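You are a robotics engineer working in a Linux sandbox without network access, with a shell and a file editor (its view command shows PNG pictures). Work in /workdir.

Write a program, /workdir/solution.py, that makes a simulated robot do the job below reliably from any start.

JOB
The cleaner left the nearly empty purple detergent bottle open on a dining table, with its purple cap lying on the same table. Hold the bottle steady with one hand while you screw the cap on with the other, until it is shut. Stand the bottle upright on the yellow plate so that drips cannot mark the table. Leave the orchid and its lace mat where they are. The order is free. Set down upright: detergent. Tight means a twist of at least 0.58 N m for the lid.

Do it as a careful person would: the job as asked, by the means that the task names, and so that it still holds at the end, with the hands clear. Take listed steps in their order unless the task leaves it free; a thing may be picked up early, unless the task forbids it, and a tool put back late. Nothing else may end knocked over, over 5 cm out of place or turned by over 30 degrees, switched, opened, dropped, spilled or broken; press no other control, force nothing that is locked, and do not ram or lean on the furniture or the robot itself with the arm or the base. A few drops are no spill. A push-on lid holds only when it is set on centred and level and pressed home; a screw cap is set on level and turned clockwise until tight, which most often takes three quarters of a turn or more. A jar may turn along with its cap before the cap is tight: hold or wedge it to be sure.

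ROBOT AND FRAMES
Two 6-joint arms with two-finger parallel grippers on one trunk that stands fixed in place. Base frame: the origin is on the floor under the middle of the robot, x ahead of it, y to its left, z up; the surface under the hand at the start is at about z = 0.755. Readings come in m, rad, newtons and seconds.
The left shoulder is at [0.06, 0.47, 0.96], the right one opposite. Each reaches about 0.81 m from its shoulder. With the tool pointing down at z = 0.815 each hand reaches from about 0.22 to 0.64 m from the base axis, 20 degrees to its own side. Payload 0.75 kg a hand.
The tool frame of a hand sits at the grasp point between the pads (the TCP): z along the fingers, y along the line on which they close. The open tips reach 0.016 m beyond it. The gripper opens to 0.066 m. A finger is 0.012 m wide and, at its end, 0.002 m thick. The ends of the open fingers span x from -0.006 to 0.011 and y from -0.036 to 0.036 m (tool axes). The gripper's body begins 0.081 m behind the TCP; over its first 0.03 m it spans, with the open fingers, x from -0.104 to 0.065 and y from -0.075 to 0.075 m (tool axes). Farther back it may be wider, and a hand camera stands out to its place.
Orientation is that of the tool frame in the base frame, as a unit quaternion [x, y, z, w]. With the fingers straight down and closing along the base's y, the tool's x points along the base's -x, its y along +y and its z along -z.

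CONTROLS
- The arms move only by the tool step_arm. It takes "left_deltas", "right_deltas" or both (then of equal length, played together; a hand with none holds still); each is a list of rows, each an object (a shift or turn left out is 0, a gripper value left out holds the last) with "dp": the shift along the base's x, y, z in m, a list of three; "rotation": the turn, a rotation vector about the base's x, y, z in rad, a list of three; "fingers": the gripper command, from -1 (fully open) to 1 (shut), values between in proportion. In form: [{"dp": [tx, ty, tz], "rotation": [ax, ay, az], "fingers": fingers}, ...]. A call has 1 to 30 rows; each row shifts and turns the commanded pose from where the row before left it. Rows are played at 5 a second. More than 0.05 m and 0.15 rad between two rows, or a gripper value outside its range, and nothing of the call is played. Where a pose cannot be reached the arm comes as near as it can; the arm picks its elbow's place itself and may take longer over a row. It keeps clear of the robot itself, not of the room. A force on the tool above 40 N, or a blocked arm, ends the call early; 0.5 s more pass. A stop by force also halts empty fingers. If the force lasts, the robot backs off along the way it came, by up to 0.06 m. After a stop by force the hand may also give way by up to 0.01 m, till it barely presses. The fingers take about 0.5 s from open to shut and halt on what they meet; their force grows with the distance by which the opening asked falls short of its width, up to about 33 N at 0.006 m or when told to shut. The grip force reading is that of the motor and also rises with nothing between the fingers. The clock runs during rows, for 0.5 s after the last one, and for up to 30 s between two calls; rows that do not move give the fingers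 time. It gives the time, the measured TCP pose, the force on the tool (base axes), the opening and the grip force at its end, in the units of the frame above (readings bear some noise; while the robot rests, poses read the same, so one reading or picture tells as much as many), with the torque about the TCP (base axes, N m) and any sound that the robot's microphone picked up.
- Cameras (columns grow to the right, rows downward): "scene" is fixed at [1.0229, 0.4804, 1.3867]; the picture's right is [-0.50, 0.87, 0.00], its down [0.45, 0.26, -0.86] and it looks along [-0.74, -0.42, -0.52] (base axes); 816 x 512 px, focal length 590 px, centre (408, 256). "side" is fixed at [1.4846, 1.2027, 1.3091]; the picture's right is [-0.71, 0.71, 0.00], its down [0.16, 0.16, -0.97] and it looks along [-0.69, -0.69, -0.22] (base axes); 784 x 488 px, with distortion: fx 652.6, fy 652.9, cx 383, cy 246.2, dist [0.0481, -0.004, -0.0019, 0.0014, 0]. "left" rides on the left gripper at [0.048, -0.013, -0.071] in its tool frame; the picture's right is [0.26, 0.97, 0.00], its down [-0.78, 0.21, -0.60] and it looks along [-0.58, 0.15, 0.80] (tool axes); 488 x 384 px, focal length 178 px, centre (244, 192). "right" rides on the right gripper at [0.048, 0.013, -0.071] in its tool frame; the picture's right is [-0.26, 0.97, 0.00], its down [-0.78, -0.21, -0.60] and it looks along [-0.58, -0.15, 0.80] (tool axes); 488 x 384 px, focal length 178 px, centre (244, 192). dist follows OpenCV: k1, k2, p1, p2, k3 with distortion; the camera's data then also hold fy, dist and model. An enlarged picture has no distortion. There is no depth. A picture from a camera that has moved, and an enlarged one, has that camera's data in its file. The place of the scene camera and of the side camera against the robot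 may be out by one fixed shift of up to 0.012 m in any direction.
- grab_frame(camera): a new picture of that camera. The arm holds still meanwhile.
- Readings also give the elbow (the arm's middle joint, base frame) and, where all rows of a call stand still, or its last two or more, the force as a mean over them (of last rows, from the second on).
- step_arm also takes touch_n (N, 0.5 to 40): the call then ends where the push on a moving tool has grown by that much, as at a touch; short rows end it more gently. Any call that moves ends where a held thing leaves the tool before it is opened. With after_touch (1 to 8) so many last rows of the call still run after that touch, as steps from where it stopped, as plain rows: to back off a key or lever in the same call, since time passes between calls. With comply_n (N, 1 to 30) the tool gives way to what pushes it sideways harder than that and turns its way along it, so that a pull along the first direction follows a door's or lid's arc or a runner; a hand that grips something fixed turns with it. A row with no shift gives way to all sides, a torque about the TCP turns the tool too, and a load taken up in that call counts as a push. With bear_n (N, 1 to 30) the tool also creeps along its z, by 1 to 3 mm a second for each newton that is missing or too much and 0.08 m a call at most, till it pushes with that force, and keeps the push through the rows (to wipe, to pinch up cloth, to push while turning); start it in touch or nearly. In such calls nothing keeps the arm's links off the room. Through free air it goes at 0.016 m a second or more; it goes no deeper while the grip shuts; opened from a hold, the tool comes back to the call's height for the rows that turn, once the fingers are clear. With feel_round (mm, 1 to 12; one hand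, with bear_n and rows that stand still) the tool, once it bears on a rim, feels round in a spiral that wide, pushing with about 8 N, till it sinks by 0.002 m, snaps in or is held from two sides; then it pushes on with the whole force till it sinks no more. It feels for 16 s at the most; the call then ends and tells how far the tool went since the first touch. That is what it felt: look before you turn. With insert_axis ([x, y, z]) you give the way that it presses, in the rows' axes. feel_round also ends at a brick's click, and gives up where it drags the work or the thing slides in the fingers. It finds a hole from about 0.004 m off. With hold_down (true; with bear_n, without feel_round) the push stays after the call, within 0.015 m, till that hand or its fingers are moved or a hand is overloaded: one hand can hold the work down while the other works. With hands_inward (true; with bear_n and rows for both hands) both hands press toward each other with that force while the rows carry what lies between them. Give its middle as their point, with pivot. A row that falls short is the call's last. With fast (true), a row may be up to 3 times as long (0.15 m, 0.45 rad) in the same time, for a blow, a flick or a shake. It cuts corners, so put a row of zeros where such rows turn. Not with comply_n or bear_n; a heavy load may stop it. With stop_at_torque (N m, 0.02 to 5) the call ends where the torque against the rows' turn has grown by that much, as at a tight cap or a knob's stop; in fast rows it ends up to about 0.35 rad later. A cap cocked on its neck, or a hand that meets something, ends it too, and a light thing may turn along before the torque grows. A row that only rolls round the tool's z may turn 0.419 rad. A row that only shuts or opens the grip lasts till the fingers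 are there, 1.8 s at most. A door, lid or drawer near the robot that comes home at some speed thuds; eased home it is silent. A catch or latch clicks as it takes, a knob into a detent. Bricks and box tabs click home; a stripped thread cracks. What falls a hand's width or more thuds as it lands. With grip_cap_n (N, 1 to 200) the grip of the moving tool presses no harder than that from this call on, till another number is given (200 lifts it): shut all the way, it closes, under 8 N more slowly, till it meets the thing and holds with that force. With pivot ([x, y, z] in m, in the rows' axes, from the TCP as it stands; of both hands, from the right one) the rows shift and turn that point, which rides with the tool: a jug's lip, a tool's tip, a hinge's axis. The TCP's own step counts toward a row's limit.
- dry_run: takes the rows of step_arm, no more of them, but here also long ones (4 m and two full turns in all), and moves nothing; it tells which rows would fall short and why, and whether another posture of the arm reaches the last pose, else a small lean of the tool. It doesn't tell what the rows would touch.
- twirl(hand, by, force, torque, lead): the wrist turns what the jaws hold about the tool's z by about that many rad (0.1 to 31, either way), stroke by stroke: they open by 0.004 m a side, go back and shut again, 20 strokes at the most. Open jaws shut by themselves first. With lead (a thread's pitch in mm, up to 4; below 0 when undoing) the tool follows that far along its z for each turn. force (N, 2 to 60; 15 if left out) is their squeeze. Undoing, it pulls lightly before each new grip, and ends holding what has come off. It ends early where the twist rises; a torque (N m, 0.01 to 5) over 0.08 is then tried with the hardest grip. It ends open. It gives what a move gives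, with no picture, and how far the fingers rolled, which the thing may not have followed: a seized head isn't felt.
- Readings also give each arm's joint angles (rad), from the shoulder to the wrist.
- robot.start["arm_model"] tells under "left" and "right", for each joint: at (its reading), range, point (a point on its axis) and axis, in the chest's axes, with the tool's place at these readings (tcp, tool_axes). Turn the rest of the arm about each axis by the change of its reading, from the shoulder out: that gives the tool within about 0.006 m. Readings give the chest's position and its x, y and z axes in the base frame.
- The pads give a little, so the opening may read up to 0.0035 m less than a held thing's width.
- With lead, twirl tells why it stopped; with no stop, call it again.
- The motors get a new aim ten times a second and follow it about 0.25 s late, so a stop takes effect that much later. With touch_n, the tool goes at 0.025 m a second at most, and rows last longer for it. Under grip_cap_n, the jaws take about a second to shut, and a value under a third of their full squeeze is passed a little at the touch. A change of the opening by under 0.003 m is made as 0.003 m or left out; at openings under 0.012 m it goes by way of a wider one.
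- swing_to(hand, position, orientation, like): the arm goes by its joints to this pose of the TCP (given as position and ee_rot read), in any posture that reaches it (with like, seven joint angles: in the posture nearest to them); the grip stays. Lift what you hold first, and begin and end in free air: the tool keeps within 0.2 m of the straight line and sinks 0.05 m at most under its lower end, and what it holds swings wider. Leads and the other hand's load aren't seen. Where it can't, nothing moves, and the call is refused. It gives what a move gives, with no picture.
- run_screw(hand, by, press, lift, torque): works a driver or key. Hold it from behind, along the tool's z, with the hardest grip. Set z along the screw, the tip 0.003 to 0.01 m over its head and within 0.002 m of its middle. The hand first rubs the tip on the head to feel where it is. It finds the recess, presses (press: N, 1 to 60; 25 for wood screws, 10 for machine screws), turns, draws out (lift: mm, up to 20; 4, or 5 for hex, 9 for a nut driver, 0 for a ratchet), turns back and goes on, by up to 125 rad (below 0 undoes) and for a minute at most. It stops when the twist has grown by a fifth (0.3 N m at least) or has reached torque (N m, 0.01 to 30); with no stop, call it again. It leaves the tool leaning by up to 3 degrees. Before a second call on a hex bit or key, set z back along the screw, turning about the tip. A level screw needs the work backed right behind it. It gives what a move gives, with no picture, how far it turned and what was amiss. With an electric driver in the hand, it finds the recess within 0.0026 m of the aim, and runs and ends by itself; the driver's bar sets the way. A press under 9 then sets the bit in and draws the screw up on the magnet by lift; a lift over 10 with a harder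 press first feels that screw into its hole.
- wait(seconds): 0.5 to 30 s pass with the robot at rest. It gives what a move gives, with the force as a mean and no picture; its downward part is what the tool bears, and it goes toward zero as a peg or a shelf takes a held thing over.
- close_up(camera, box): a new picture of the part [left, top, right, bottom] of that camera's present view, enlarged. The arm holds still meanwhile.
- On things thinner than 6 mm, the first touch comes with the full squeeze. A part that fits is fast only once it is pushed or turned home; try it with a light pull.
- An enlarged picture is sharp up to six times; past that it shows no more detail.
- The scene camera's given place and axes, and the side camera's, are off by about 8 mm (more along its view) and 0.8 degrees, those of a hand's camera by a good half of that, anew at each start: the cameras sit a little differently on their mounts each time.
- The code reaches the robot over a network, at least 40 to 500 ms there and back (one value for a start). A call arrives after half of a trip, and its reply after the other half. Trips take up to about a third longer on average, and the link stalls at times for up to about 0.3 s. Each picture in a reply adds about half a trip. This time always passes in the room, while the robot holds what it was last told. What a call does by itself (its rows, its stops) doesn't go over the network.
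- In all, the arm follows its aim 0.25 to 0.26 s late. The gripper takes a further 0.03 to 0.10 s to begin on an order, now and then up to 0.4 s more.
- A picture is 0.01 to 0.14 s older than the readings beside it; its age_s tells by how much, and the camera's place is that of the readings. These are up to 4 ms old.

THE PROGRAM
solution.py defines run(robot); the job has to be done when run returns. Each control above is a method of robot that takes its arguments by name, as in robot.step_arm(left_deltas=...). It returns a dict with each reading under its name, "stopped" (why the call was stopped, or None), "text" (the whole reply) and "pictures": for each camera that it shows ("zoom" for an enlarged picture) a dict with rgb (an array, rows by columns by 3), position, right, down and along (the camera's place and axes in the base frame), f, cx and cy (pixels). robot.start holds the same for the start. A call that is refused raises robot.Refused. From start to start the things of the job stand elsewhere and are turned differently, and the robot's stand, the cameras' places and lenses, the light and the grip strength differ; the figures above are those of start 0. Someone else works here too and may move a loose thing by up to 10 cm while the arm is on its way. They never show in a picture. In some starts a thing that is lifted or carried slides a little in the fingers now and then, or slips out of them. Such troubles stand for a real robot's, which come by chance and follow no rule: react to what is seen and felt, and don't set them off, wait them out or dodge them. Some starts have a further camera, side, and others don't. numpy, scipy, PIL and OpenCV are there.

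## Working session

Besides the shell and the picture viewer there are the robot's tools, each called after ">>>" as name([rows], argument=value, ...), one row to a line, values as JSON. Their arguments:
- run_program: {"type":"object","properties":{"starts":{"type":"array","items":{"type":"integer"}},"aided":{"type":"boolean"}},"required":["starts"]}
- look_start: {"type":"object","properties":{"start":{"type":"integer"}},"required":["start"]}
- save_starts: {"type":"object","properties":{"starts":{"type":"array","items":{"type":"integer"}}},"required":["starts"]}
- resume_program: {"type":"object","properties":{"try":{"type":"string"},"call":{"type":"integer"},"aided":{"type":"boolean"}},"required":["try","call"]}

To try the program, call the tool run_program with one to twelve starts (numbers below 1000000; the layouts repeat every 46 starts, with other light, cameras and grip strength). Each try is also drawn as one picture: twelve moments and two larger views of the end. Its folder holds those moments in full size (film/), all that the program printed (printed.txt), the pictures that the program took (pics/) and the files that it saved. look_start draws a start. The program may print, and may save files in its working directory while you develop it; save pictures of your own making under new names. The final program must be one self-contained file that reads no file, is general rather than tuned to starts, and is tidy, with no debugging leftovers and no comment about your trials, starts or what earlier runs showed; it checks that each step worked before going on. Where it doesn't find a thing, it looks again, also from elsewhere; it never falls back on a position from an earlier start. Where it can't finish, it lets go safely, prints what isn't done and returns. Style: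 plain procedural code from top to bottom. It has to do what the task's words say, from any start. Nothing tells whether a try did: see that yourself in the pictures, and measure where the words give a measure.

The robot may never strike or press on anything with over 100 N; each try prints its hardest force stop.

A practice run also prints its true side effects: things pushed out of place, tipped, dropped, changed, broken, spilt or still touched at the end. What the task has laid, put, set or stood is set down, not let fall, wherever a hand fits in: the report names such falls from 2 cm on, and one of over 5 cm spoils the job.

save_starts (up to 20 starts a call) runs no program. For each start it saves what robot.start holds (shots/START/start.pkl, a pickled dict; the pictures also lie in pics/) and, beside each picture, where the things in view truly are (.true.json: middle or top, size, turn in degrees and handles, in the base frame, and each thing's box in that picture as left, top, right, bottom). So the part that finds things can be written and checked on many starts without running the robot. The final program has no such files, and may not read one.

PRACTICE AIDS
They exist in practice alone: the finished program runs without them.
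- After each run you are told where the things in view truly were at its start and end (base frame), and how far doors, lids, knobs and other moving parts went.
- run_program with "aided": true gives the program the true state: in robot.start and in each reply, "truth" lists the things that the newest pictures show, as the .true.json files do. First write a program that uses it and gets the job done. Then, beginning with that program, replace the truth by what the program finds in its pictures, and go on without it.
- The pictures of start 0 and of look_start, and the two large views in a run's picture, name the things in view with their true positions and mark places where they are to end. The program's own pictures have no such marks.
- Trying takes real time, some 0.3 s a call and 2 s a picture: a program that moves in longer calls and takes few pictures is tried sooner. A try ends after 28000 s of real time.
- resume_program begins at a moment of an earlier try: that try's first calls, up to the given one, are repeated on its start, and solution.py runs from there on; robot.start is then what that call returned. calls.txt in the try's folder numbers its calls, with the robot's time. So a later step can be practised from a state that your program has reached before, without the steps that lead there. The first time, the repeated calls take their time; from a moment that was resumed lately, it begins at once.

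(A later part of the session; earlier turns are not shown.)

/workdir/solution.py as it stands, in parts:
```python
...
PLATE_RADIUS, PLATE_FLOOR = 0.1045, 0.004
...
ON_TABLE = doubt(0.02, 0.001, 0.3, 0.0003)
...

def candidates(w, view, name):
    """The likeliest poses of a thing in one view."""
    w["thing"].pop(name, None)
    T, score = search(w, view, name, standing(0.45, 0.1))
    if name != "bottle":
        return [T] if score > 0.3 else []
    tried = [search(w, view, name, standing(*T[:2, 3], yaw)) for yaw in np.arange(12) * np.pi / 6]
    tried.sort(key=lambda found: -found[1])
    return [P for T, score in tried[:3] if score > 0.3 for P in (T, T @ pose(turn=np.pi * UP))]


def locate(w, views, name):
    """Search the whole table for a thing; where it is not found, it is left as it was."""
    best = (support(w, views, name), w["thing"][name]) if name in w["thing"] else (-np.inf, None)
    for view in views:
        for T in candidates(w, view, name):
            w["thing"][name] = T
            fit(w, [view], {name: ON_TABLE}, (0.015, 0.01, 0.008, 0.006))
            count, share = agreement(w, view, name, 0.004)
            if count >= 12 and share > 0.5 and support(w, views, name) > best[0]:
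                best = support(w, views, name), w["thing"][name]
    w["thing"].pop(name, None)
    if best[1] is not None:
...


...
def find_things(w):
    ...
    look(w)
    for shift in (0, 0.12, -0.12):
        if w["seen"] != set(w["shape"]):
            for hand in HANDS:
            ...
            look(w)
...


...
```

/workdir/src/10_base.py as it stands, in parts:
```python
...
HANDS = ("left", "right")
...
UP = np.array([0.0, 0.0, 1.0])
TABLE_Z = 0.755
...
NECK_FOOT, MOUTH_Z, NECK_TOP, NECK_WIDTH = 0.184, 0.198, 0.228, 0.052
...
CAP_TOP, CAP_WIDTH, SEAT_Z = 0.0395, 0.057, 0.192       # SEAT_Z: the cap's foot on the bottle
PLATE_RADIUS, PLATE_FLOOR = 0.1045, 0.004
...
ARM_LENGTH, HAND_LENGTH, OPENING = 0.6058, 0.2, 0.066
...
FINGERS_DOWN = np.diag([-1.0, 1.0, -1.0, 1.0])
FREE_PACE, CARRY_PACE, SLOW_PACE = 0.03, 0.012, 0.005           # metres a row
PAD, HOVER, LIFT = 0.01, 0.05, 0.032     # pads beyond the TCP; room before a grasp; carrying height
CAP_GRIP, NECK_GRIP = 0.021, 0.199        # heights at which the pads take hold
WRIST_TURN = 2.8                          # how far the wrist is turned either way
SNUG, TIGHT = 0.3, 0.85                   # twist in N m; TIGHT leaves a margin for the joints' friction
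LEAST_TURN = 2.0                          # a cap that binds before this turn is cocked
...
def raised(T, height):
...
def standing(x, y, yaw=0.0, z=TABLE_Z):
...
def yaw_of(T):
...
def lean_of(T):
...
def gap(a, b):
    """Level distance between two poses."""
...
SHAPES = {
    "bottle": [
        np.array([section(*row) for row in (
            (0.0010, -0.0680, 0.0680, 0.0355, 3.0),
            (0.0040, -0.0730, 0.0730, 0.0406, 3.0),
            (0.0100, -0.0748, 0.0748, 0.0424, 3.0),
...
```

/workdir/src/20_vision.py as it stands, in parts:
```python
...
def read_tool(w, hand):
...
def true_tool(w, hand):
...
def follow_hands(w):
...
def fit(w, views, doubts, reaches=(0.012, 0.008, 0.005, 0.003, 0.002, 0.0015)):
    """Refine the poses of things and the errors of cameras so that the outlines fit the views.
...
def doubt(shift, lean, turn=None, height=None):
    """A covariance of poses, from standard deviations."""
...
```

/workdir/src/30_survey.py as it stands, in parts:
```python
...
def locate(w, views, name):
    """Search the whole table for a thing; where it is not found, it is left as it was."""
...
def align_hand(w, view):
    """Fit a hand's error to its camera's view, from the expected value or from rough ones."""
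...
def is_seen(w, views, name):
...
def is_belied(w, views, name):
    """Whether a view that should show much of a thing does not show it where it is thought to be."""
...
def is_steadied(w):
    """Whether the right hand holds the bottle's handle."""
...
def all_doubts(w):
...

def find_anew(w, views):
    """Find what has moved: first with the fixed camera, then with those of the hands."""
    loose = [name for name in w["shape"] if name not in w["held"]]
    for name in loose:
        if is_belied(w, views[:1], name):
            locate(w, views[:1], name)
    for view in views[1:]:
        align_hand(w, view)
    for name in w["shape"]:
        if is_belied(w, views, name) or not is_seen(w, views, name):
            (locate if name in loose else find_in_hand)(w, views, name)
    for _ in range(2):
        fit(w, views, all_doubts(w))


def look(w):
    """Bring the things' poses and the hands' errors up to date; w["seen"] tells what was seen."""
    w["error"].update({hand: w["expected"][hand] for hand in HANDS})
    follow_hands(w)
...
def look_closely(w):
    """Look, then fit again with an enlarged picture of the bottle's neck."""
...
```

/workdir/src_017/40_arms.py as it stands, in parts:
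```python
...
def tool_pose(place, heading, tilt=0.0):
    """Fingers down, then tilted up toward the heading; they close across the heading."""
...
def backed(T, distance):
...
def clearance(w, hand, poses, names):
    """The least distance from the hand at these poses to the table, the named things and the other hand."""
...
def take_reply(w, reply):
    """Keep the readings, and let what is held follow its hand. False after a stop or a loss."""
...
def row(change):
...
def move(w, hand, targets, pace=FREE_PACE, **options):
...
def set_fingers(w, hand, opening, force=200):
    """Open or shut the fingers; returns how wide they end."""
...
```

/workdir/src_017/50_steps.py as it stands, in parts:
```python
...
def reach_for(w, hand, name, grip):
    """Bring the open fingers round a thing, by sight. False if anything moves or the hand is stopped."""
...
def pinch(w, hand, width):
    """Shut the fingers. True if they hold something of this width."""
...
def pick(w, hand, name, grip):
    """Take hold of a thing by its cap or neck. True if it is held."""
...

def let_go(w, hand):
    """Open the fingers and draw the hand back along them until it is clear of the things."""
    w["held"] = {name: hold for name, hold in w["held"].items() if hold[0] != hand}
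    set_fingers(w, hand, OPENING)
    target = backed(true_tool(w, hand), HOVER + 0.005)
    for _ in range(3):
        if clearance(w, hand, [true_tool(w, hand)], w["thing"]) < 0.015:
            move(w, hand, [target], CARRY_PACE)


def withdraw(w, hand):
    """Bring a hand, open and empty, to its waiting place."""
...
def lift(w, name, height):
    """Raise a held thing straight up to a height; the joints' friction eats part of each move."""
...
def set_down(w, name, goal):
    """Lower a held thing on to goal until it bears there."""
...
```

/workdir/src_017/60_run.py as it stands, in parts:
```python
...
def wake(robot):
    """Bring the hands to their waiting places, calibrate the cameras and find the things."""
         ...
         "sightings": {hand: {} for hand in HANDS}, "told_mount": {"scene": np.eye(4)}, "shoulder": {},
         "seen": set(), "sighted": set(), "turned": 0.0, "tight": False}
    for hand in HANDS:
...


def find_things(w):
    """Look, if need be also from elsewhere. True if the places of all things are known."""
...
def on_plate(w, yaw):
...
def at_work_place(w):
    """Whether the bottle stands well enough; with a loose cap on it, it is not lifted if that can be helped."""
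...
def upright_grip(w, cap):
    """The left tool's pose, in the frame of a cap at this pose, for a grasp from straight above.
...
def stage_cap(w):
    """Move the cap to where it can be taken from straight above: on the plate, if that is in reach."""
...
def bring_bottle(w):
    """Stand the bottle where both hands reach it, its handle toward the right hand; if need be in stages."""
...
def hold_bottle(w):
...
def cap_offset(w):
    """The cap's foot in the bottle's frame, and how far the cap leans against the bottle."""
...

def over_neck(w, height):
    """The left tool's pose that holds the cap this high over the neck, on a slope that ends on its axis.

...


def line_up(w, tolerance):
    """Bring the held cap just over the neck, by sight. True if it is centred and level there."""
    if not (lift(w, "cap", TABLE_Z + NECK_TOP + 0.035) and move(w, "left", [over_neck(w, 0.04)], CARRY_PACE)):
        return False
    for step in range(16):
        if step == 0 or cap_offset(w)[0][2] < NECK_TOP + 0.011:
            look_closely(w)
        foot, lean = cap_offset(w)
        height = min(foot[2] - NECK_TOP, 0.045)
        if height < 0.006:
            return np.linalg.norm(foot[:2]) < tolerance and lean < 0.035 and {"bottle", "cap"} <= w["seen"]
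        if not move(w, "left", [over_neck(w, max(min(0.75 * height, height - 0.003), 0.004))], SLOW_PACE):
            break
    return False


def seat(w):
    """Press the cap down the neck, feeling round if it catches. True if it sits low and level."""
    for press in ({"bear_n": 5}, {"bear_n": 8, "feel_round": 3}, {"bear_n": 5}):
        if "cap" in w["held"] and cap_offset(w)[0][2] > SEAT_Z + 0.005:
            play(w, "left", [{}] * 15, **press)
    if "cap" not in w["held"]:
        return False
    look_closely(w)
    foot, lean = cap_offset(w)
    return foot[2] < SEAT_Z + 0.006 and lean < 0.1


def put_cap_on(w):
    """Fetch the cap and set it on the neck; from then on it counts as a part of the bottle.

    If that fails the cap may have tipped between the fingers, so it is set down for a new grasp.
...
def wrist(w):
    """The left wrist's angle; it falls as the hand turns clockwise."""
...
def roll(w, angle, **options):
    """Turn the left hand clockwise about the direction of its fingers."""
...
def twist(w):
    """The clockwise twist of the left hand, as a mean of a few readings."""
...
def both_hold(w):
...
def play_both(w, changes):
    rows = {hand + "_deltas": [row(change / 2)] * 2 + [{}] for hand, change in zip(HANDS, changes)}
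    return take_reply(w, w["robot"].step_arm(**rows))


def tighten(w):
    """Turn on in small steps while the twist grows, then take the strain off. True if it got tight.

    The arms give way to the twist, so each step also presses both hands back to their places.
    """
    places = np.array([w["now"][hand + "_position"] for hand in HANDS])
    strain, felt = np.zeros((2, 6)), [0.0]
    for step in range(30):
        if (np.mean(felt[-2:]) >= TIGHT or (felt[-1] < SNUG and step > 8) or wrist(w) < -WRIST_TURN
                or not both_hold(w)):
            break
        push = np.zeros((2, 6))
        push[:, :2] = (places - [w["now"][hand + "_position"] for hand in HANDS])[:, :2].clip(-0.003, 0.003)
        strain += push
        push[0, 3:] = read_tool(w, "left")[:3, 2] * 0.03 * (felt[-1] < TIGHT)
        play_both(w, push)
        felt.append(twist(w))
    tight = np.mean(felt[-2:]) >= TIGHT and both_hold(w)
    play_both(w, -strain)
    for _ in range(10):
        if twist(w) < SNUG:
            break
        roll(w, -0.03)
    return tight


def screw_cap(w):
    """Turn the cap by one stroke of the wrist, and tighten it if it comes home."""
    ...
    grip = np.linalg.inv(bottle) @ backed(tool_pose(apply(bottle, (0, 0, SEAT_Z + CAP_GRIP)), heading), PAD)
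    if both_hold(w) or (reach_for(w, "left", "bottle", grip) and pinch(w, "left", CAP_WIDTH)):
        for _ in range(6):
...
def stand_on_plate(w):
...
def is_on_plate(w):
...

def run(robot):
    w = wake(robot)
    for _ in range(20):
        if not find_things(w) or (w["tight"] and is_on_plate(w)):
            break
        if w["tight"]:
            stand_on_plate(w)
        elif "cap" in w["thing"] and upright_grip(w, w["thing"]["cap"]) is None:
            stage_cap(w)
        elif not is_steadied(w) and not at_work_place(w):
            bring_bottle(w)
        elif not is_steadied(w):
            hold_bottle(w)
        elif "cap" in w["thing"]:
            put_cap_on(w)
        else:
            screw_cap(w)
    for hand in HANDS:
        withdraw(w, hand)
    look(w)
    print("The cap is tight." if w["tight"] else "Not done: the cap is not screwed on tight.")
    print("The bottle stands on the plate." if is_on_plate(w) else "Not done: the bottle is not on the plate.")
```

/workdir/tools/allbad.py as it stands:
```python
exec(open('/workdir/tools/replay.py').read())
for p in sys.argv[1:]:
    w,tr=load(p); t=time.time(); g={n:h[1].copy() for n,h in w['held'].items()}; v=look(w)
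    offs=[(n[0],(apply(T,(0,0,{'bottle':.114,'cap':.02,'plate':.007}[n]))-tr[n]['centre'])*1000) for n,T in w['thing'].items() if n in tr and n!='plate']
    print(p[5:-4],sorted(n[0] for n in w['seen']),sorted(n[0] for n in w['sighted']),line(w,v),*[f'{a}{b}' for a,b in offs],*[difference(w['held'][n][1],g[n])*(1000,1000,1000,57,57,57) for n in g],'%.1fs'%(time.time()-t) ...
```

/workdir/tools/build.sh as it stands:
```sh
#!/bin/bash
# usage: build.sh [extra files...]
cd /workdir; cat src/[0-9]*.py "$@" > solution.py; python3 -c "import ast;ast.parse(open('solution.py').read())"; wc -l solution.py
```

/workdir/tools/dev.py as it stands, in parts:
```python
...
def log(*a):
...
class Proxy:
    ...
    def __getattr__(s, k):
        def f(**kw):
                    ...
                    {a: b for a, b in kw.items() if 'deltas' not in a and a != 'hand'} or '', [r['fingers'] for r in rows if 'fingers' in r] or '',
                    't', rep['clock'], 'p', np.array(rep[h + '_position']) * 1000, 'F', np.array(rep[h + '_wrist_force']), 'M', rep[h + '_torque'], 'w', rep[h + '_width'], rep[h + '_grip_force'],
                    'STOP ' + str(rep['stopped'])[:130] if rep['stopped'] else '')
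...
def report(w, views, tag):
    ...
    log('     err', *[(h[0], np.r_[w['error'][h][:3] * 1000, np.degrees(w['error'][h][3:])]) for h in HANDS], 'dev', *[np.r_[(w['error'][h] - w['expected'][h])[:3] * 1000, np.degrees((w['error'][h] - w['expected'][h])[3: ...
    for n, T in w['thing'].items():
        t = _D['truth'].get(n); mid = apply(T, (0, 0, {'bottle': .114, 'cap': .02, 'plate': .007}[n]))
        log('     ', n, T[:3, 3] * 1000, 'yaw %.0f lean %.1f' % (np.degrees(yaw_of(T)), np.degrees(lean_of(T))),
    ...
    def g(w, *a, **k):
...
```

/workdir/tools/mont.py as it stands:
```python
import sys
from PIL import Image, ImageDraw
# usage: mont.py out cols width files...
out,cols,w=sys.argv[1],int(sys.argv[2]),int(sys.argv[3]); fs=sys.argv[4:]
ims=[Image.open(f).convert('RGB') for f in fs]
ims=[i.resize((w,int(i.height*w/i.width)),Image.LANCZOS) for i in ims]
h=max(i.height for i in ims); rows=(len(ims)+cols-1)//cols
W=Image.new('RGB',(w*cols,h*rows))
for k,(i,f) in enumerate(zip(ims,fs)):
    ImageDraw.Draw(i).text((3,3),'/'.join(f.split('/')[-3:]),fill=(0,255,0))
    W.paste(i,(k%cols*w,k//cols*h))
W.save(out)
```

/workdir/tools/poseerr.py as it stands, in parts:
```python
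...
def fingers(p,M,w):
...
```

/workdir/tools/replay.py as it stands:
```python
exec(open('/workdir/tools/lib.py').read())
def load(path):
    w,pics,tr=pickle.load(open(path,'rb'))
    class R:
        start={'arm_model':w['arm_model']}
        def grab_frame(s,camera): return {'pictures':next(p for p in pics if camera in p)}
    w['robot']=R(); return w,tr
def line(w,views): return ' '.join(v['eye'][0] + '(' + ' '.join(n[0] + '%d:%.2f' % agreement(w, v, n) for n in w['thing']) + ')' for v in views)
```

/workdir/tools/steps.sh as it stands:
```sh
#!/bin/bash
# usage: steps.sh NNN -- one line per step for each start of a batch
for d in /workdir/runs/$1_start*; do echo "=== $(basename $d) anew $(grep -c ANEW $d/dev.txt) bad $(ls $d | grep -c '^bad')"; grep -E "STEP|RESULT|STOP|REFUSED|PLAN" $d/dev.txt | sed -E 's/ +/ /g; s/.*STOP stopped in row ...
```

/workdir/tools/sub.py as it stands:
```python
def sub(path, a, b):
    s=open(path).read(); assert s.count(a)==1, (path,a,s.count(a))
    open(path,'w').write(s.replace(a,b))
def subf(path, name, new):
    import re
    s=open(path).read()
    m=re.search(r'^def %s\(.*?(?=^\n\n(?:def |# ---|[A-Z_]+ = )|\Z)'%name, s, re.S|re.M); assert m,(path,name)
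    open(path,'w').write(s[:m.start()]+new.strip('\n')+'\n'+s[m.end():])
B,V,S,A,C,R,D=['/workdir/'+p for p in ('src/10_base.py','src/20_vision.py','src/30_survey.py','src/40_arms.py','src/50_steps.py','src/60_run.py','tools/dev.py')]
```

View /tmp/m.png

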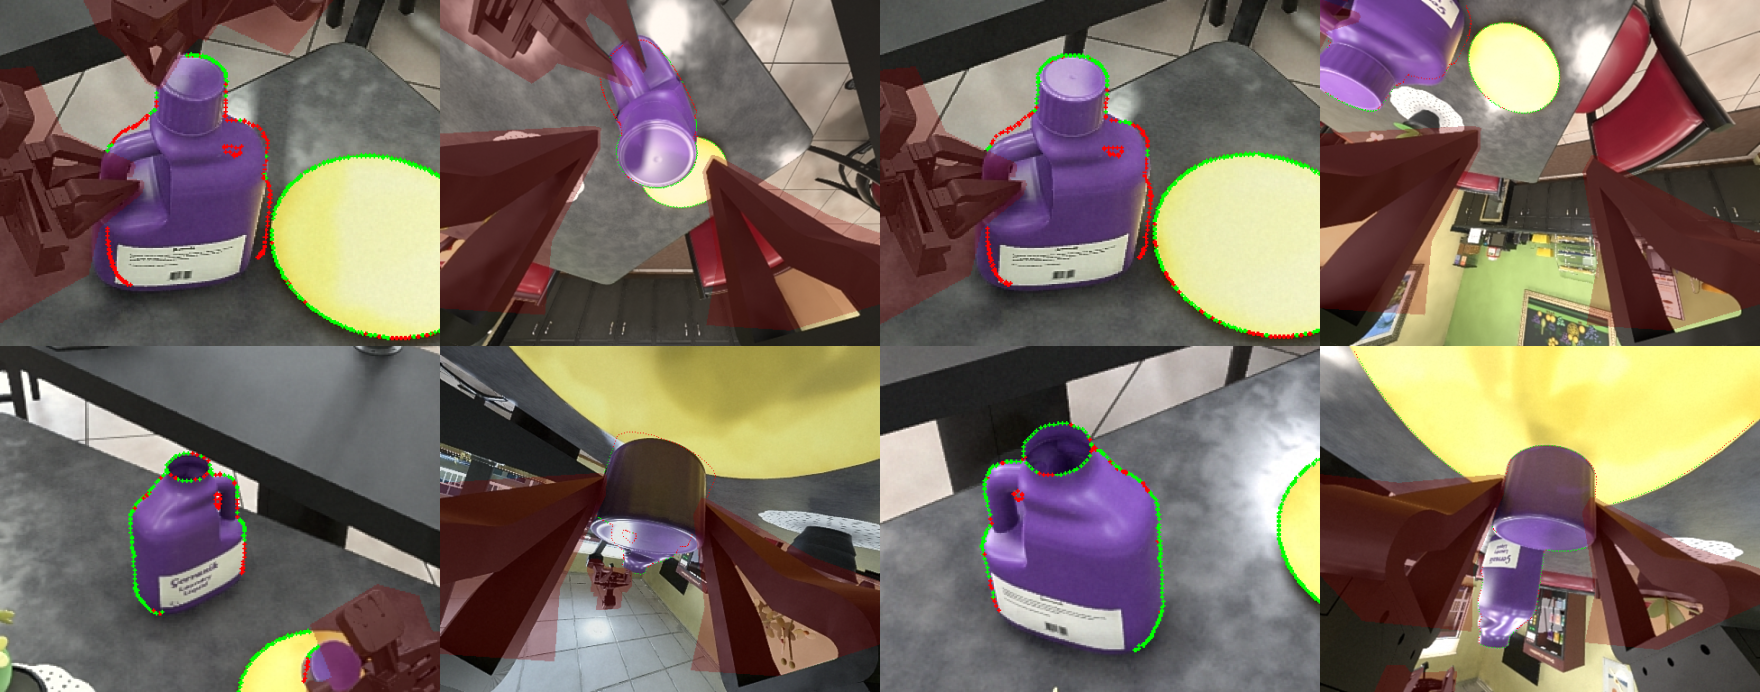

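```bash
cd /workdir && cat > /tmp/e.py <<'E'
exec(open('/workdir/tools/sub.py').read())
subf(S,'find_anew','''def find_anew(w, views):
    """Find what has moved: first with the fixed camera, then with those of the hands."""
    loose = [name for name in w["shape"] if name not in w["held"]]
    if is_steadied(w) and "bottle" in w["thing"]:
        loose.remove("bottle")
        if is_belied(w, views[:1], "bottle"):
            fit(w, views[:1], {"bottle": doubt(0.008, 0.04, 0.15, 0.002)}, (0.02, 0.015, 0.01, 0.006, 0.004))
    for name in loose:
        if is_belied(w, views[:1], name):
            locate(w, views[:1], name)
    for view in views[1:]:
        align_hand(w, view)
    for name in loose + list(w["held"]):
        if is_belied(w, views, name) or not is_seen(w, views, name):
            (locate if name in loose else find_in_hand)(w, views, name)
    for _ in range(2):
        fit(w, views, all_doubts(w))
''')
subf(A,'play','''def step_arms(w, **arguments):
    try:
        return take_reply(w, w["robot"].step_arm(**arguments))
    except w["robot"].Refused as reason:
        print("A move was refused:", reason)
        return False


def play(w, hand, rows, **options):
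    return all(step_arms(w, **{hand + "_deltas": rows[k:k + 30]}, **options) for k in range(0, len(rows), 30))
''')
sub(R,'''    rows = {hand + "_deltas": [row(change / 2)] * 2 + [{}] for hand, change in zip(HANDS, changes)}
    return take_reply(w, w["robot"].step_arm(**rows))''','''    left, right = ([row(change / 2)] * 2 + [{}] for change in changes)
    return step_arms(w, left_deltas=left, right_deltas=right)''')
subf(C,'let_go','''def let_go(w, hand):
    """Open the fingers and draw the hand back along them until it is clear of the things."""
    w["held"] = {name: hold for name, hold in w["held"].items() if hold[0] != hand}
    was_shut = w["now"][hand + "_width"] < OPENING - 0.004
    set_fingers(w, hand, OPENING)
    target = backed(true_tool(w, hand), HOVER + 0.005)
    for attempt in range(3):
        if (was_shut and attempt == 0) or clearance(w, hand, [true_tool(w, hand)], w["thing"]) < 0.015:
            move(w, hand, [target], CARRY_PACE)
''')
subf(R,'line_up','''def line_up(w, tolerance):
    """Bring the held cap just over the neck, by sight. True if it is centred and level there."""
    height = 0.04
    if not lift(w, "cap", TABLE_Z + NECK_TOP + 0.035):
        return False
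    for step in range(16):
        if not (is_straight(w) and move(w, "left", [over_neck(w, height)], SLOW_PACE if step else CARRY_PACE)):
            break
        if step == 0 or cap_offset(w)[0][2] < NECK_TOP + 0.011:
            look_closely(w)
        foot, lean = cap_offset(w)
        height = min(foot[2] - NECK_TOP, 0.045)
        if height < 0.006:
            return np.linalg.norm(foot[:2]) < tolerance and lean < 0.035 and {"bottle", "cap"} <= w["seen"]
        height = max(min(0.75 * height, height - 0.003), 0.004)
    return False
''')
sub(R,'''def over_neck(w, height):''','''def is_straight(w):
    """Whether the cap is held, and has not tipped between the fingers."""
    return "cap" in w["held"] and lean_of(w["held"]["cap"][1] @ FINGERS_DOWN) < 0.14


def over_neck(w, height):''')
subf(R,'seat','''def seat(w):
    """Press the cap down the neck; if it catches, feel round, then turn it backward.

    True if it sits low and level.
    """
    for turn, press in ((0, {"bear_n": 5}), (0, {"bear_n": 8, "feel_round": 3}), (-0.4, {"bear_n": 6}),
                        (-0.4, {"bear_n": 6})):
        if "cap" in w["held"] and cap_offset(w)[0][2] > SEAT_Z + 0.005:
            play(w, "left", [row(np.r_[0, 0, 0, -turn / 15 * UP])] * 15, **press)
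    if "cap" not in w["held"]:
        return False
    look_closely(w)
    foot, lean = cap_offset(w)
    return foot[2] < SEAT_Z + 0.006 and lean < 0.1
''')
subf(R,'put_cap_on','''def put_back(w, grasp):
    """Set the cap down where the left hand took it, at this pose, so that it can be taken anew."""
    if "cap" in w["held"]:
        grip = backed(tool_pose(CAP_GRIP * UP, 0), PAD)
        home = grasp @ np.linalg.inv(grip)
        home = standing(*home[:2, 3], yaw_of(home))
        if gap(home, w["thing"]["plate"]) < PLATE_RADIUS + CAP_WIDTH / 2:
            home = on_plate(w, yaw_of(home))
        w["held"]["cap"] = "left", np.linalg.inv(grip)
        follow_hands(w)
        for _ in range(3):
            if lift(w, "cap", TABLE_Z + NECK_TOP + 0.025):
                high = raised(home, w["thing"]["cap"][2, 3] - home[2, 3])
                if move(w, "left", [high @ grip, raised(home, LIFT) @ grip], CARRY_PACE):
                    break
    if "cap" in w["held"]:
        set_down(w, "cap", home)


def put_cap_on(w):
    """Fetch the cap and set it on the neck; from then on it counts as a part of the bottle."""
    if pick(w, "left", "cap", upright_grip(w, w["thing"]["cap"])):
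        grasp = true_tool(w, "left")
        if any(line_up(w, tolerance) for tolerance in (0.001, 0.0012, 0.0016, 0.002)) and seat(w):
            del w["held"]["cap"], w["thing"]["cap"], w["shape"]["cap"]
            w["shape"]["bottle"] = SHAPES["bottle"] + [SHAPES["cap"][0] + SEAT_Z * UP]
        else:
            put_back(w, grasp)
    let_go(w, "left")
''')
subf(R,'tighten','''def tighten(w):
    """Turn on in small steps while the twist grows, then take the strain off. True if it got tight.

    The arms give way to the twist, so each step also presses both hands back to their places. Where
    the pads slide on the cap, less of a margin has to do.
    """
    places = np.array([w["now"][hand + "_position"] for hand in HANDS])
    strain, felt, most = np.zeros((2, 6)), [0.0], 0.0
    for step in range(30):
        if most >= w["asked"] or (most < SNUG and step > 8) or wrist(w) < -WRIST_TURN or not both_hold(w):
            break
        push = np.zeros((2, 6))
        push[:, :2] = (places - [w["now"][hand + "_position"] for hand in HANDS])[:, :2].clip(-0.003, 0.003)
        strain += push
        push[0, 3:] = read_tool(w, "left")[:3, 2] * 0.03 * (felt[-1] < w["asked"])
        play_both(w, push)
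        felt.append(twist(w))
        most = max(most, np.mean(felt[-2:]) * both_hold(w))
        if felt[-1] < felt[-2] - 0.15:
            w["asked"] = max(w["asked"] - 0.05, TIGHT_ENOUGH)
    play_both(w, -strain)
    for _ in range(10):
        if twist(w) < SNUG:
            break
        roll(w, -0.03)
    return most >= w["asked"]
''')
sub(B,'''SNUG, TIGHT = 0.3, 0.85                   # twist in N m; TIGHT leaves a margin for the joints' friction''','''SNUG, TIGHT_ENOUGH, TIGHT = 0.3, 0.75, 0.85       # twist in N m as read, with the wrist's friction in it''')
sub(R,'''"turned": 0.0, "tight": False}''','''"turned": 0.0, "asked": TIGHT, "tight": False}''')
sub(R,'''    if both_hold(w) or (reach_for(w, "left", "bottle", grip) and pinch(w, "left", CAP_WIDTH)):''','''    if reach_for(w, "left", "bottle", grip) and pinch(w, "left", CAP_WIDTH):''')
subf(R,'run','''def run(robot):
    w = wake(robot)
    for _ in range(24):
        if not find_things(w) or (w["tight"] and is_on_plate(w)):
            break
        if w["tight"]:
            stand_on_plate(w)
        elif "cap" in w["thing"] and upright_grip(w, w["thing"]["cap"]) is None:
            stage_cap(w)
        elif not is_steadied(w) and not at_work_place(w):
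            bring_bottle(w)
        elif not is_steadied(w):
            hold_bottle(w)
        elif lean_of(w["thing"]["bottle"]) > 0.05:
            withdraw(w, "right")
        elif "cap" in w["thing"]:
            put_cap_on(w)
        else:
            screw_cap(w)
    for hand in HANDS:
        withdraw(w, hand)
    look(w)
    print("The cap is tight." if w["tight"] else "Not done: the cap is not screwed on tight.")
    print("The bottle stands on the plate." if is_on_plate(w) else "Not done: the bottle is not on the plate.")
''')
sub(D,"""    for n, T in w['thing'].items():
        t = _D""","""    for n, (h, g) in w['held'].items(): log('      GRIP', n, g[:3, 3] * 1000, np.degrees(g[:3, 2]))
    for n, T in w['thing'].items():
        t = _D""")
E
python3 /tmp/e.py; python3 tools/allbad.py runs/017_start17/bad5*.pkl runs/016_start4/bad*.pkl | sed "s/'//g"
```

```text
017_start17/bad52 [b, p] [l, s] s(p293:0.91 b184:0.80) l(p81:1.00 b348:0.94) b[-2.3 -2.2 -2.6] 0.6s
017_start17/bad53 [p] [l, s] s(p295:0.87 b249:0.40) l(p181:1.00 b165:0.35) b[-0.8  2.1 -1.8] 0.7s
017_start17/bad54 [p] [l, s] s(p293:0.83 b233:0.43) l(p210:0.90 b167:0.45) b[-1.9 -0.7 -0.3] 0.6s
017_start17/bad55 [p] [s] s(p295:0.85 b242:0.43) l(p0:0.00 b164:0.51) b[-1.7 -0.4 -0.2] 0.5s
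016_start4/bad53 [p] [s] s(b186:0.24 p237:1.00) l(b277:0.14 p58:1.00) b[-3.  11.8 -1.6] 0.6s
016_start4/bad54 [b, p] [l, s] s(p237:1.00 b208:0.88) l(p192:0.98 b164:0.52) b[ 2.4 -2.7 -0.6] 0.5s
016_start4/bad58 [b, p] [l, s] s(p237:1.00 b162:0.88) l(p102:1.00 b262:0.88) b[ 2.9 -2.3 -2.1] 0.5s
016_start4/bad59 [p] [l, s] s(p236:1.00 b250:0.48) l(p204:0.98 b157:0.32) b[ 2.5  3.2 -2. ] 0.6s
```

```bash
cd /workdir && cat > /tmp/e.py <<'E'
exec(open('/workdir/tools/sub.py').read())
sub(R,'''        elif lean_of(w["thing"]["bottle"]) > 0.05:
            withdraw(w, "right")
''','')
sub(R,'''    look(w)
    for shift in (0, 0.12, -0.12):''','''    look(w)
    if is_steadied(w) and ("bottle" not in w["seen"] or lean_of(w["thing"]["bottle"]) > 0.05):
        withdraw(w, "right")                    # let it stand level again
        look(w)
    for shift in (0, 0.12, -0.12):''')
sub(S,'''def candidates(w, view, name):''','''def resting(w, T):
    """A thing at the place of T, upright on the table or on the plate."""
    on_floor = "plate" in w["thing"] and gap(T, w["thing"]["plate"]) < PLATE_RADIUS
    return standing(*T[:2, 3], yaw_of(T), TABLE_Z + PLATE_FLOOR * on_floor)


def candidates(w, view, name):''')
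sub(S,'''            w["thing"][name] = T
            fit(w, [view], {name: ON_TABLE}''','''            w["thing"][name] = T if name == "plate" else resting(w, T)
            fit(w, [view], {name: ON_TABLE}''')
sub(R,'''        home = grasp @ np.linalg.inv(grip)
        home = standing(*home[:2, 3], yaw_of(home))
''','''        home = resting(w, grasp @ np.linalg.inv(grip))
''')
E
python3 /tmp/e.py; tools/build.sh tools/dev.py; python3 -m pyflakes solution.py 2>/dev/null | head
```

```text
1488 solution.py
```

>>> run_program(starts=[18,56,50,19,2,9], aided=false)

```text
start 18: the program ran to its end; ended at 302 s after 303 calls; force stops 0; side effects: none; picture: runs/018_start18/film.png
truly, at the start (base frame, m): laundry detergent middle [0.466, -0.078, 0.869], turned -145.0 degrees; waffle plate middle [0.481, 0.269, 0.762], turned -135.0 degrees; lid middle [0.516, 0.092, 0.775], turned -135.0 degrees
truly, at the end (base frame, m): laundry detergent middle [0.489, 0.28, 0.874], turned -103.0 degrees; waffle plate middle [0.481, 0.269, 0.762], turned -135.0 degrees; lid middle [0.486, 0.278, 0.972], turned 28.0 degrees
The cap is tight.
Not done: the bottle is not on the plate.

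start 56: the program ran to its end; ended at 307 s after 309 calls; force stops 0; side effects: none; picture: runs/018_start56/film.png
truly, at the start (base frame, m): laundry detergent middle [0.433, -0.021, 0.869], turned -131.0 degrees; waffle plate middle [0.481, 0.269, 0.762], turned -135.0 degrees; lid middle [0.516, 0.092, 0.775], turned -135.0 degrees
truly, at the end (base frame, m): laundry detergent middle [0.481, 0.27, 0.873], turned -104.0 degrees; waffle plate middle [0.478, 0.27, 0.762], turned -135.0 degrees; lid middle [0.481, 0.27, 0.97], turned 24.0 degrees
The cap is tight.
The bottle stands on the plate.

start 50: the program ran to its end; ended at 315 s after 322 calls; force stops 0; side effects: none; picture: runs/018_start50/film.png
truly, at the start (base frame, m): laundry detergent middle [0.502, -0.052, 0.869], turned -119.0 degrees; waffle plate middle [0.516, 0.304, 0.762], turned -135.0 degrees; lid middle [0.552, 0.127, 0.775], turned -135.0 degrees
truly, at the end (base frame, m): laundry detergent middle [0.516, 0.305, 0.873], turned -105.0 degrees; waffle plate middle [0.516, 0.304, 0.762], turned -135.0 degrees; lid middle [0.516, 0.305, 0.97], turned 12.0 degrees
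The cap is tight.
The bottle stands on the plate.

start 19: the program ran to its end; ended at 306 s after 315 calls; force stops 0; side effects: none; picture: runs/018_start19/film.png
truly, at the start (base frame, m): laundry detergent middle [0.503, -0.076, 0.869], turned -138.0 degrees; waffle plate middle [0.516, 0.304, 0.762], turned -135.0 degrees; lid middle [0.552, 0.127, 0.775], turned -135.0 degrees
truly, at the end (base frame, m): laundry detergent middle [0.517, 0.304, 0.873], turned -105.0 degrees; waffle plate middle [0.516, 0.304, 0.762], turned -135.0 degrees; lid middle [0.517, 0.304, 0.97], turned 24.0 degrees
The cap is tight.
The bottle stands on the plate.

start 2: the program ran to its end; ended at 372 s after 400 calls; force stops 0; side effects: none; picture: runs/018_start2/film.png
truly, at the start (base frame, m): laundry detergent middle [0.493, -0.039, 0.869], turned 162.0 degrees; waffle plate middle [0.516, 0.304, 0.762], turned -135.0 degrees; lid middle [0.552, 0.127, 0.775], turned -135.0 degrees
truly, at the end (base frame, m): laundry detergent middle [0.513, 0.307, 0.873], turned -104.0 degrees; waffle plate middle [0.515, 0.304, 0.762], turned -135.0 degrees; lid middle [0.513, 0.307, 0.97], turned 64.0 degrees
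The cap is tight.
The bottle stands on the plate.

start 9: the program ran to its end; ended at 336 s after 319 calls; force stops 0; side effects: none; picture: runs/018_start9/film.png
truly, at the start (base frame, m): laundry detergent middle [0.387, -0.018, 0.869], turned -178.0 degrees; waffle plate middle [0.481, 0.339, 0.762], turned -135.0 degrees; lid middle [0.516, 0.163, 0.775], turned -135.0 degrees
truly, at the end (base frame, m): laundry detergent middle [0.484, 0.34, 0.873], turned -104.0 degrees; waffle plate middle [0.48, 0.34, 0.762], turned -135.0 degrees; lid middle [0.484, 0.34, 0.97], turned 43.0 degrees
The cap is tight.
The bottle stands on the plate.
```

```bash
cd /workdir && tools/steps.sh 018; awk '/STEP stand_on_plate/{f=1} f' runs/018_start18/dev.txt | grep -vE "^ +err" | sed -E "s/ +/ /g; s/'//g" | tail -42 | cut -c1-170
```

```text
=== 018_start18 anew 5 bad 2
@stage_cap left 10 -40 .. @bring_bottle right 40 44 .. @hold_bottle .. @put_cap_on .. line_up True ! 15 it sank and bears again, seat True @screw_cap .. ! 19 torque grew by the amount tighten True @stand_on_plate left 0 -50 .. 
=== 018_start19 anew 1 bad 0
@stage_cap left 10 -35 .. @bring_bottle left 50 -51 .. @hold_bottle .. @put_cap_on .. line_up True seat True @screw_cap .. ! 19 torque grew by the amount tighten True @stand_on_plate left 0 -44 .. 
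=== 018_start2 anew 9 bad 0
@stage_cap left 10 -35 .. @bring_bottle left 40 -50 .. @hold_bottle .. @put_cap_on .. line_up False line_up False line_up False line_up True ! 15 it sank and bears again, seat True @screw_cap .. ! 18 torque grew by the amount tighten True @stand_on_plate left 0 -44 .. 
=== 018_start50 anew 8 bad 0
@stage_cap left 10 -35 .. @bring_bottle left 40 -50 .. @hold_bottle .. @put_cap_on .. line_up True seat True @screw_cap .. ! 19 torque grew by the amount tighten True @stand_on_plate left 0 -46 .. 
=== 018_start56 anew 8 bad 0
@stage_cap left 30 -100 .. @bring_bottle left 30 -53 .. @hold_bottle .. @put_cap_on .. line_up True seat True @screw_cap .. ! 19 torque grew by the amount tighten True @stand_on_plate left 0 -49 .. 
=== 018_start9 anew 0 bad 0
@stage_cap left 0 -34 .. @bring_bottle left 20 -56 .. @hold_bottle .. @put_cap_on .. line_up True ! 15 it sank and bears again, seat True @screw_cap .. ! 19 torque grew by the amount tighten True @stand_on_plate left 0 -45 .. 
 bottle [369.3 96.1 780.6] yaw -106 lean 0.4
 plate [477.1 266.2 754.7] yaw 0 lean 0.0
 #271 step_arm left 2 [ 0. -0. 10.4] t 273.8 p [ 373.3 99.4 1026.5] F [-11.4 13.3 -11.9] M [-0.27, -0.32, 0.05] w 0.0556 32.5 
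LOOK 49 carry seen [bottle, plate] sighted [left, right, scene] held [bottle] s(b185:0.78 p268:1.00) l(b392:0.95 p196:0.99) r(b138:0.91 p42:0.98)
 GRIP bottle [ -1.4 1.2 233.9] [ 0.2 -0.4 -57.3]
 bottle [369.6 95.9 791.8] yaw -106 lean 0.5
 plate [477.1 266. 754.7] yaw 0 lean 0.0
 #275 step_arm left 9 [47.7 73.9 -0.8] t 277.0 p [ 423.2 170.3 1014.7] F [ 19.4 -17.3 3.6] M [0.32, 0.23, 0.03] w 0.0556 33.1 
 #276 step_arm left 2 [ 0. 0. 11.] t 278.0 p [ 423.2 171. 1024.2] F [ -2.2 1.1 -11.2] M [-0.21, -0.35, 0.03] w 0.0556 32.4 
LOOK 50 carry seen [bottle, plate] sighted [left, right, scene] held [bottle] s(b181:0.81 p194:1.00) l(b396:0.98 p194:1.00) r(b92:0.92 p60:0.98)
 GRIP bottle [ -1.2 1. 234. ] [ 0.4 -0.2 -57.3]
 bottle [414.9 167.8 789.9] yaw -105 lean 0.6
 plate [477. 265.9 754.7] yaw 0 lean 0.0
 #280 step_arm left 9 [44.1 74.2 1.1] t 280.9 p [ 467.7 244.8 1026.8] F [ 17.7 -10. 2.5] M [0.27, 0.28, 0.04] w 0.0556 33.1 
LOOK 51 carry seen [bottle, plate] sighted [left, right, scene] held [bottle] s(b183:0.81 p186:1.00) l(b389:0.98 p158:0.98) r(b68:0.84 p90:0.99)
 GRIP bottle [ -1.3 1.5 234.3] [ 0.3 -0.4 -57.3]
 bottle [460.3 238.1 792.5] yaw -105 lean 0.8
 plate [477. 265.7 754.7] yaw 0 lean 0.0
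 #284 step_arm left 4 [14.1 25.5 -1.5] t 282.9 p [ 482.3 270.2 1026.5] F [18. -9.7 1.3] M [0.08, 0.3, 0.04] w 0.0556 32.6 
LOOK 52 carry seen [bottle, plate] sighted [left, right, scene] held [bottle] s(b184:0.75 p197:1.00) l(b396:0.97 p140:1.00) r(b60:0.82 p91:1.00)
 GRIP bottle [ -1.2 1.7 234.3] [ 0.3 -0.5 -57.3]
 bottle [478.1 264.8 791.8] yaw -105 lean 0.2
 plate [477.1 265.8 754.7] yaw 0 lean 0.0
 #288 step_arm left 6 [ -0.4 0.5 -15.6] t 285.3 p [ 480.6 271.2 1010.7] F [ 21.4 -11.3 1.8] M [0.11, 0.44, 0.04] w 0.0556 32.8 
 #289 step_arm left 8 [0 0 0] {bear_n: 2, insert_axis: [0, 0, -1]} t 287.4 p [ 480. 271.7 1001.1] F [ 21.2 -11.2 0.8] M [0.12, 0.41, 0.0] w 0.0556 32.5 
 #290 step_arm left 8 [0 0 0] {bear_n: 2, insert_axis: [0, 0, -1]} t 289.6 p [479. 272.3 993.3] F [16.8 -9.5 3.7] M [0.3, 0.6, 0.03] w 0.0556 33.1 
 #291 step_arm left 2 [0 0 0] {grip_cap_n: 200} [-1.0] t 290.8 p [479.4 272.7 993.4] F [15.8 -7.5 1.9] M [0.03, 0.41, 0.0] w 0.0655 0.0 
 #292 step_arm left 6 [-0.2 0.2 55. ] t 292.6 p [ 480. 272.2 1047.5] F [-4.5 1.9 -8.8] M [-0.09, -0.45, 0.04] w 0.0655 0.1 
 ANEW
LOOK 53 find_things seen [plate] sighted [left, right, scene] held [] s(p204:0.98 b248:0.33) l(p152:0.97 b311:0.45) r(p92:0.99 b88:0.52)
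 plate [477.1 266.3 754.3] yaw -0 lean 0.1
 bottle [481.4 274.8 760. ] yaw -108 lean 0.1
 #296 step_arm left 8 [-155.8 1.5 34.1] t 298.0 p [ 326.3 277.1 1093.8] F [10.6 -4. 8.4] M [0.32, 0.27, -0.09] w 0.0655 0.0 
 #297 step_arm right 2 [-12. 0.1 -17.6] t 299.0 p [ 284.4 -210.1 1080.6] F [10.3 7.5 5.9] M [-0.19, 0.27, 0.12] w 0.0658 0.0 
 ANEW
LOOK 54 find_things seen [bottle, plate] sighted [left, right, scene] held [] s(p212:0.95 b219:0.49) l(p53:0.94 b245:0.53) r(p84:1.00 b69:0.70)
 plate [477. 266.5 753.9] yaw -0 lean 0.1
 bottle [480.6 276.3 759.3] yaw -92 lean 0.1
 ANEW
LOOK 55 run seen [plate] sighted [right, scene] held [] s(p213:0.95 b212:0.49) l(p53:0.92 b248:0.52) r(p84:1.00 b74:0.58)
 plate [476.9 266.6 753.7] yaw -0 lean 0.1
 bottle [480.7 276.5 759.3] yaw -92 lean 0.2
```

```bash
cd /workdir && python3 tools/mont.py /tmp/m.png 1 1500 runs/018_start18/look52.jpg runs/018_start18/look53.jpg runs/018_start18/look55.jpg
```

```text
(no output)
```

View /tmp/m.png

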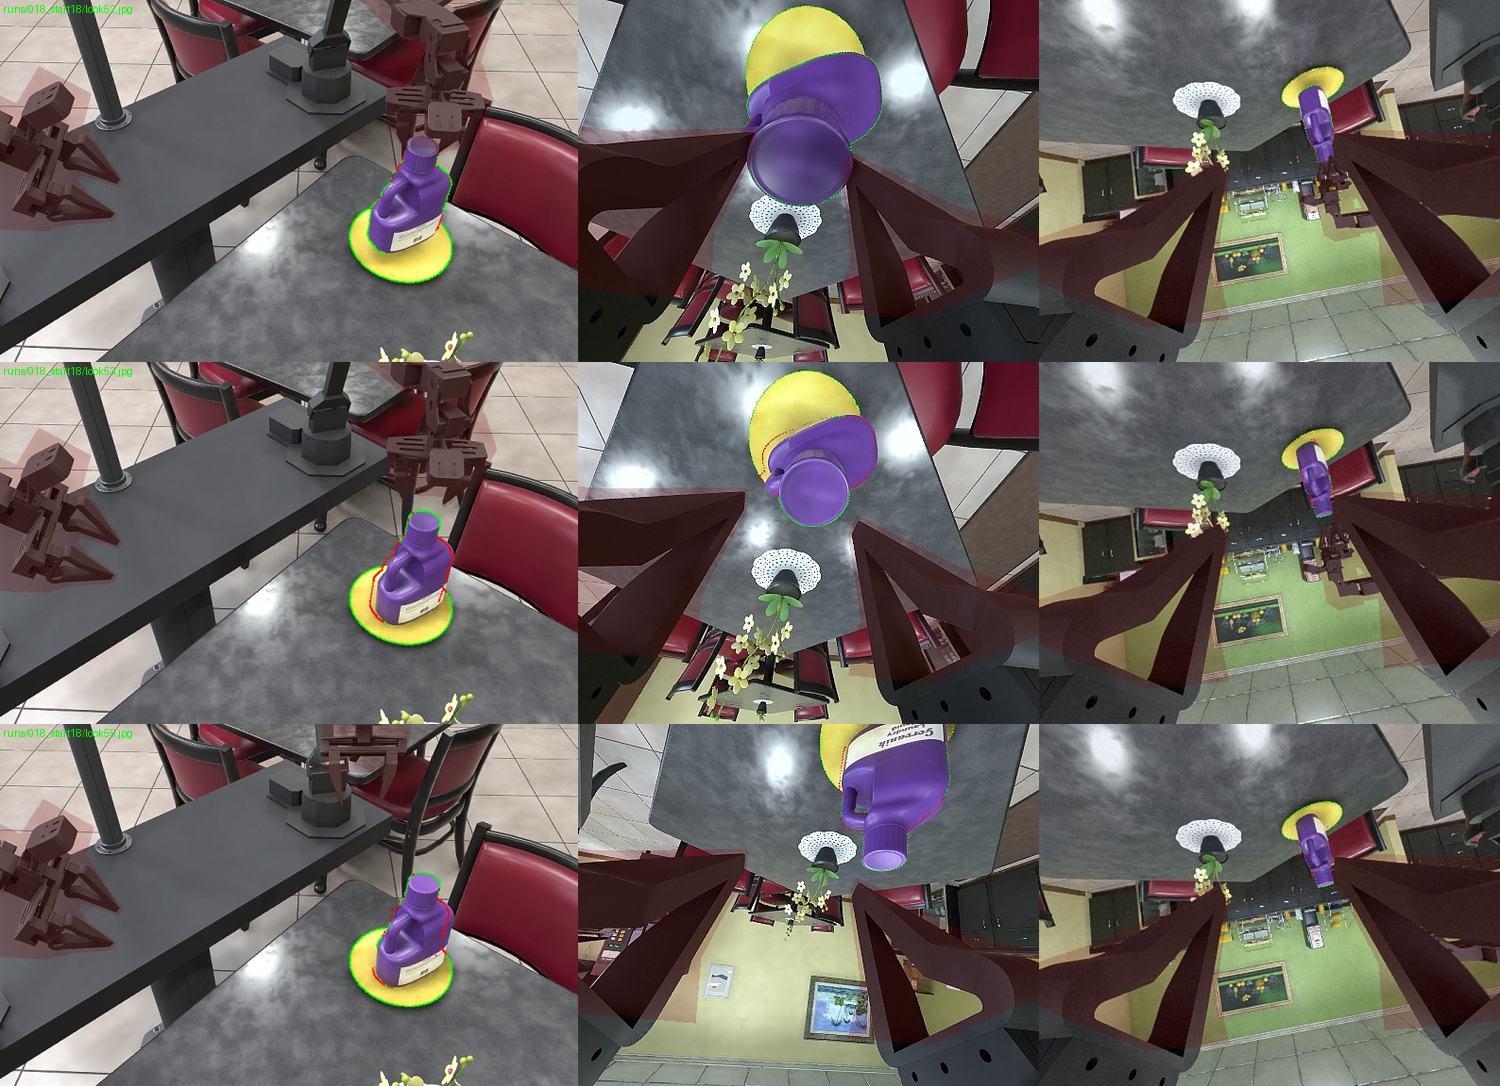

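```bash
cd /workdir && cat > /tmp/e.py <<'E'
exec(open('/workdir/tools/sub.py').read())
sub(D,"""'F', np.array(rep[h + '_wrist_force']),""","""'z', np.degrees(Rotation.from_quat(rep[h + '_ee_rot']).as_matrix()[:2, 2]), 'F', np.array(rep[h + '_wrist_force']),""")
E
python3 /tmp/e.py; cat > solution.py <<'E'
import numpy as np
from scipy.spatial.transform import Rotation
np.set_printoptions(precision=1,suppress=True)
def show(t,r):
    R=Rotation.from_quat(r['left_ee_rot']).as_matrix(); p=np.array(r['left_position'])
    print(t,p*1000,np.degrees(R[:2,2]),'foot',(p+.234*R[:,2])*1000,r['left_joint angles'],[(x['name'][:3],x['centre'],x['tilt']) for x in r.get('truth') or [] if x['name'][:3] in('lau','lid')])
def run(robot):
    show('s',robot.start); show('g',robot.grab_frame(camera='scene'))
    for k in range(2):
        show('b',robot.step_arm(left_deltas=[{}]*8,bear_n=2,insert_axis=[0,0,-1])); show('g',robot.grab_frame(camera='scene'))
    show('o',robot.step_arm(left_deltas=[{'fingers':-1},{}])); show('g',robot.grab_frame(camera='scene'))
    show('u',robot.step_arm(left_deltas=[{'dp':[0,0,.011]}]*5+[{}])); show('g',robot.grab_frame(camera='scene'))
E
```

```text
(no output)
```

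>>> resume_program(try="018_start18", call=288, aided=true)

```text
start 18: the program crashed; ended at 285 s after 1 calls; force stops 0; side effects: laundry soap/cap is still touched; picture: runs/019_start18/film.png
truly, at the start (base frame, m): laundry detergent middle [0.466, -0.078, 0.869], turned -145.0 degrees; waffle plate middle [0.481, 0.269, 0.762], turned -135.0 degrees; lid middle [0.516, 0.092, 0.775], turned -135.0 degrees
truly, at the end (base frame, m): laundry detergent middle [0.48, 0.27, 0.89], turned -105.0 degrees; waffle plate middle [0.481, 0.269, 0.762], turned -135.0 degrees; lid middle [0.479, 0.271, 0.988], turned 27.0 degrees; artificial orchid middle [0.725, -0.023, 0.913], turned -105.0 degrees; plastic lace doily middle [0.735, 0.014, 0.755], turned -115.0 degrees
s [ 480.6  271.1 1010.6] [0.5 1.5] foot [482.8 277.3 776.7] [0.454, 0.375, 0.0, 1.218, -0.028, 1.55, -0.374] [('lau', [0.48, 0.27, 0.89], 1), ('lid', [0.479, 0.271, 0.988], 0)]
Traceback (most recent call last):
  File "solution.py", line 8, in run
    show('s',robot.start); show('g',robot.grab_frame(camera='scene'))
                           ~~~~^^^^^^^^^^^^^^^^^^^^^^^^^^^^^^^^^^^^^^
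  File "solution.py", line 5, in show
    R=Rotation.from_quat(r['left_ee_rot']).as_matrix(); p=np.array(r['left_position'])
                         ~^^^^^^^^^^^^^^^
KeyError: 'left_ee_rot'
```

```bash
cd /workdir && cat > solution.py <<'E'
import numpy as np
from scipy.spatial.transform import Rotation
np.set_printoptions(precision=1,suppress=True)
def show(t,r):
    if 'left_ee_rot' in r:
        R=Rotation.from_quat(r['left_ee_rot']).as_matrix(); p=np.array(r['left_position'])
        print(t,p*1000,np.degrees(R[:2,2]),'foot',(p+.234*R[:,2])*1000,r['left_joint angles'])
    else: print('    ',[(x['name'][:3],x['centre'],x['tilt']) for x in r.get('truth') or [] if x['name'][:3] in('lau','lid')])
def run(robot):
    show('s',robot.start); show('g',robot.grab_frame(camera='scene'))
    for k in range(2):
        show('b',robot.step_arm(left_deltas=[{}]*8,bear_n=2,insert_axis=[0,0,-1])); show('g',robot.grab_frame(camera='scene'))
    show('o',robot.step_arm(left_deltas=[{'fingers':-1},{}])); show('g',robot.grab_frame(camera='scene'))
    show('u',robot.step_arm(left_deltas=[{'dp':[0,0,.011]}]*5+[{}])); show('g',robot.grab_frame(camera='scene'))
E
```

```text
(no output)
```

>>> resume_program(try="018_start18", call=288, aided=true)

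```text
start 18: the program ran to its end; ended at 293 s after 9 calls; force stops 0; side effects: none; picture: runs/020_start18/film.png
truly, at the start (base frame, m): laundry detergent middle [0.466, -0.078, 0.869], turned -145.0 degrees; waffle plate middle [0.481, 0.269, 0.762], turned -135.0 degrees; lid middle [0.516, 0.092, 0.775], turned -135.0 degrees
truly, at the end (base frame, m): laundry detergent middle [0.489, 0.278, 0.874], turned -103.0 degrees; waffle plate middle [0.481, 0.269, 0.762], turned -135.0 degrees; lid middle [0.486, 0.277, 0.971], turned 28.0 degrees; artificial orchid middle [0.725, -0.023, 0.913], turned -105.0 degrees
s [ 480.6  271.1 1010.6] [0.5 1.5] foot [482.8 277.3 776.7] [0.454, 0.375, 0.0, 1.218, -0.028, 1.55, -0.374]
     [('lau', [0.48, 0.27, 0.89], 1), ('lid', [0.479, 0.271, 0.988], 0)]
b [ 480.1  271.8 1001. ] [0.6 1.5] foot [482.7 277.8 767.1] [0.452, 0.374, 0.0, 1.253, -0.028, 1.515, -0.374]
     [('lau', [0.48, 0.27, 0.88], 1), ('lid', [0.479, 0.271, 0.978], 1)]
b [479.3 272.2 993.5] [1.  1.2] foot [483.5 277.  759.6] [0.452, 0.367, 0.0, 1.29, -0.028, 1.478, -0.374]
     [('lau', [0.479, 0.27, 0.873], 1), ('lid', [0.478, 0.272, 0.971], 1)]
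o [479.4 272.5 993.5] [1.  1.1] foot [483.4 276.9 759.6] [0.45, 0.367, 0.0, 1.29, -0.026, 1.478, -0.375]
     [('lau', [0.484, 0.274, 0.873], 1), ('lid', [0.483, 0.274, 0.971], 1)]
u [ 480.3  273.  1048.2] [1.3 0.9] foot [485.6 276.8 814.3] [0.45, 0.365, 0.0, 1.11, -0.026, 1.653, -0.379]
     [('lau', [0.489, 0.278, 0.874], 2), ('lid', [0.486, 0.277, 0.971], 2)]
```

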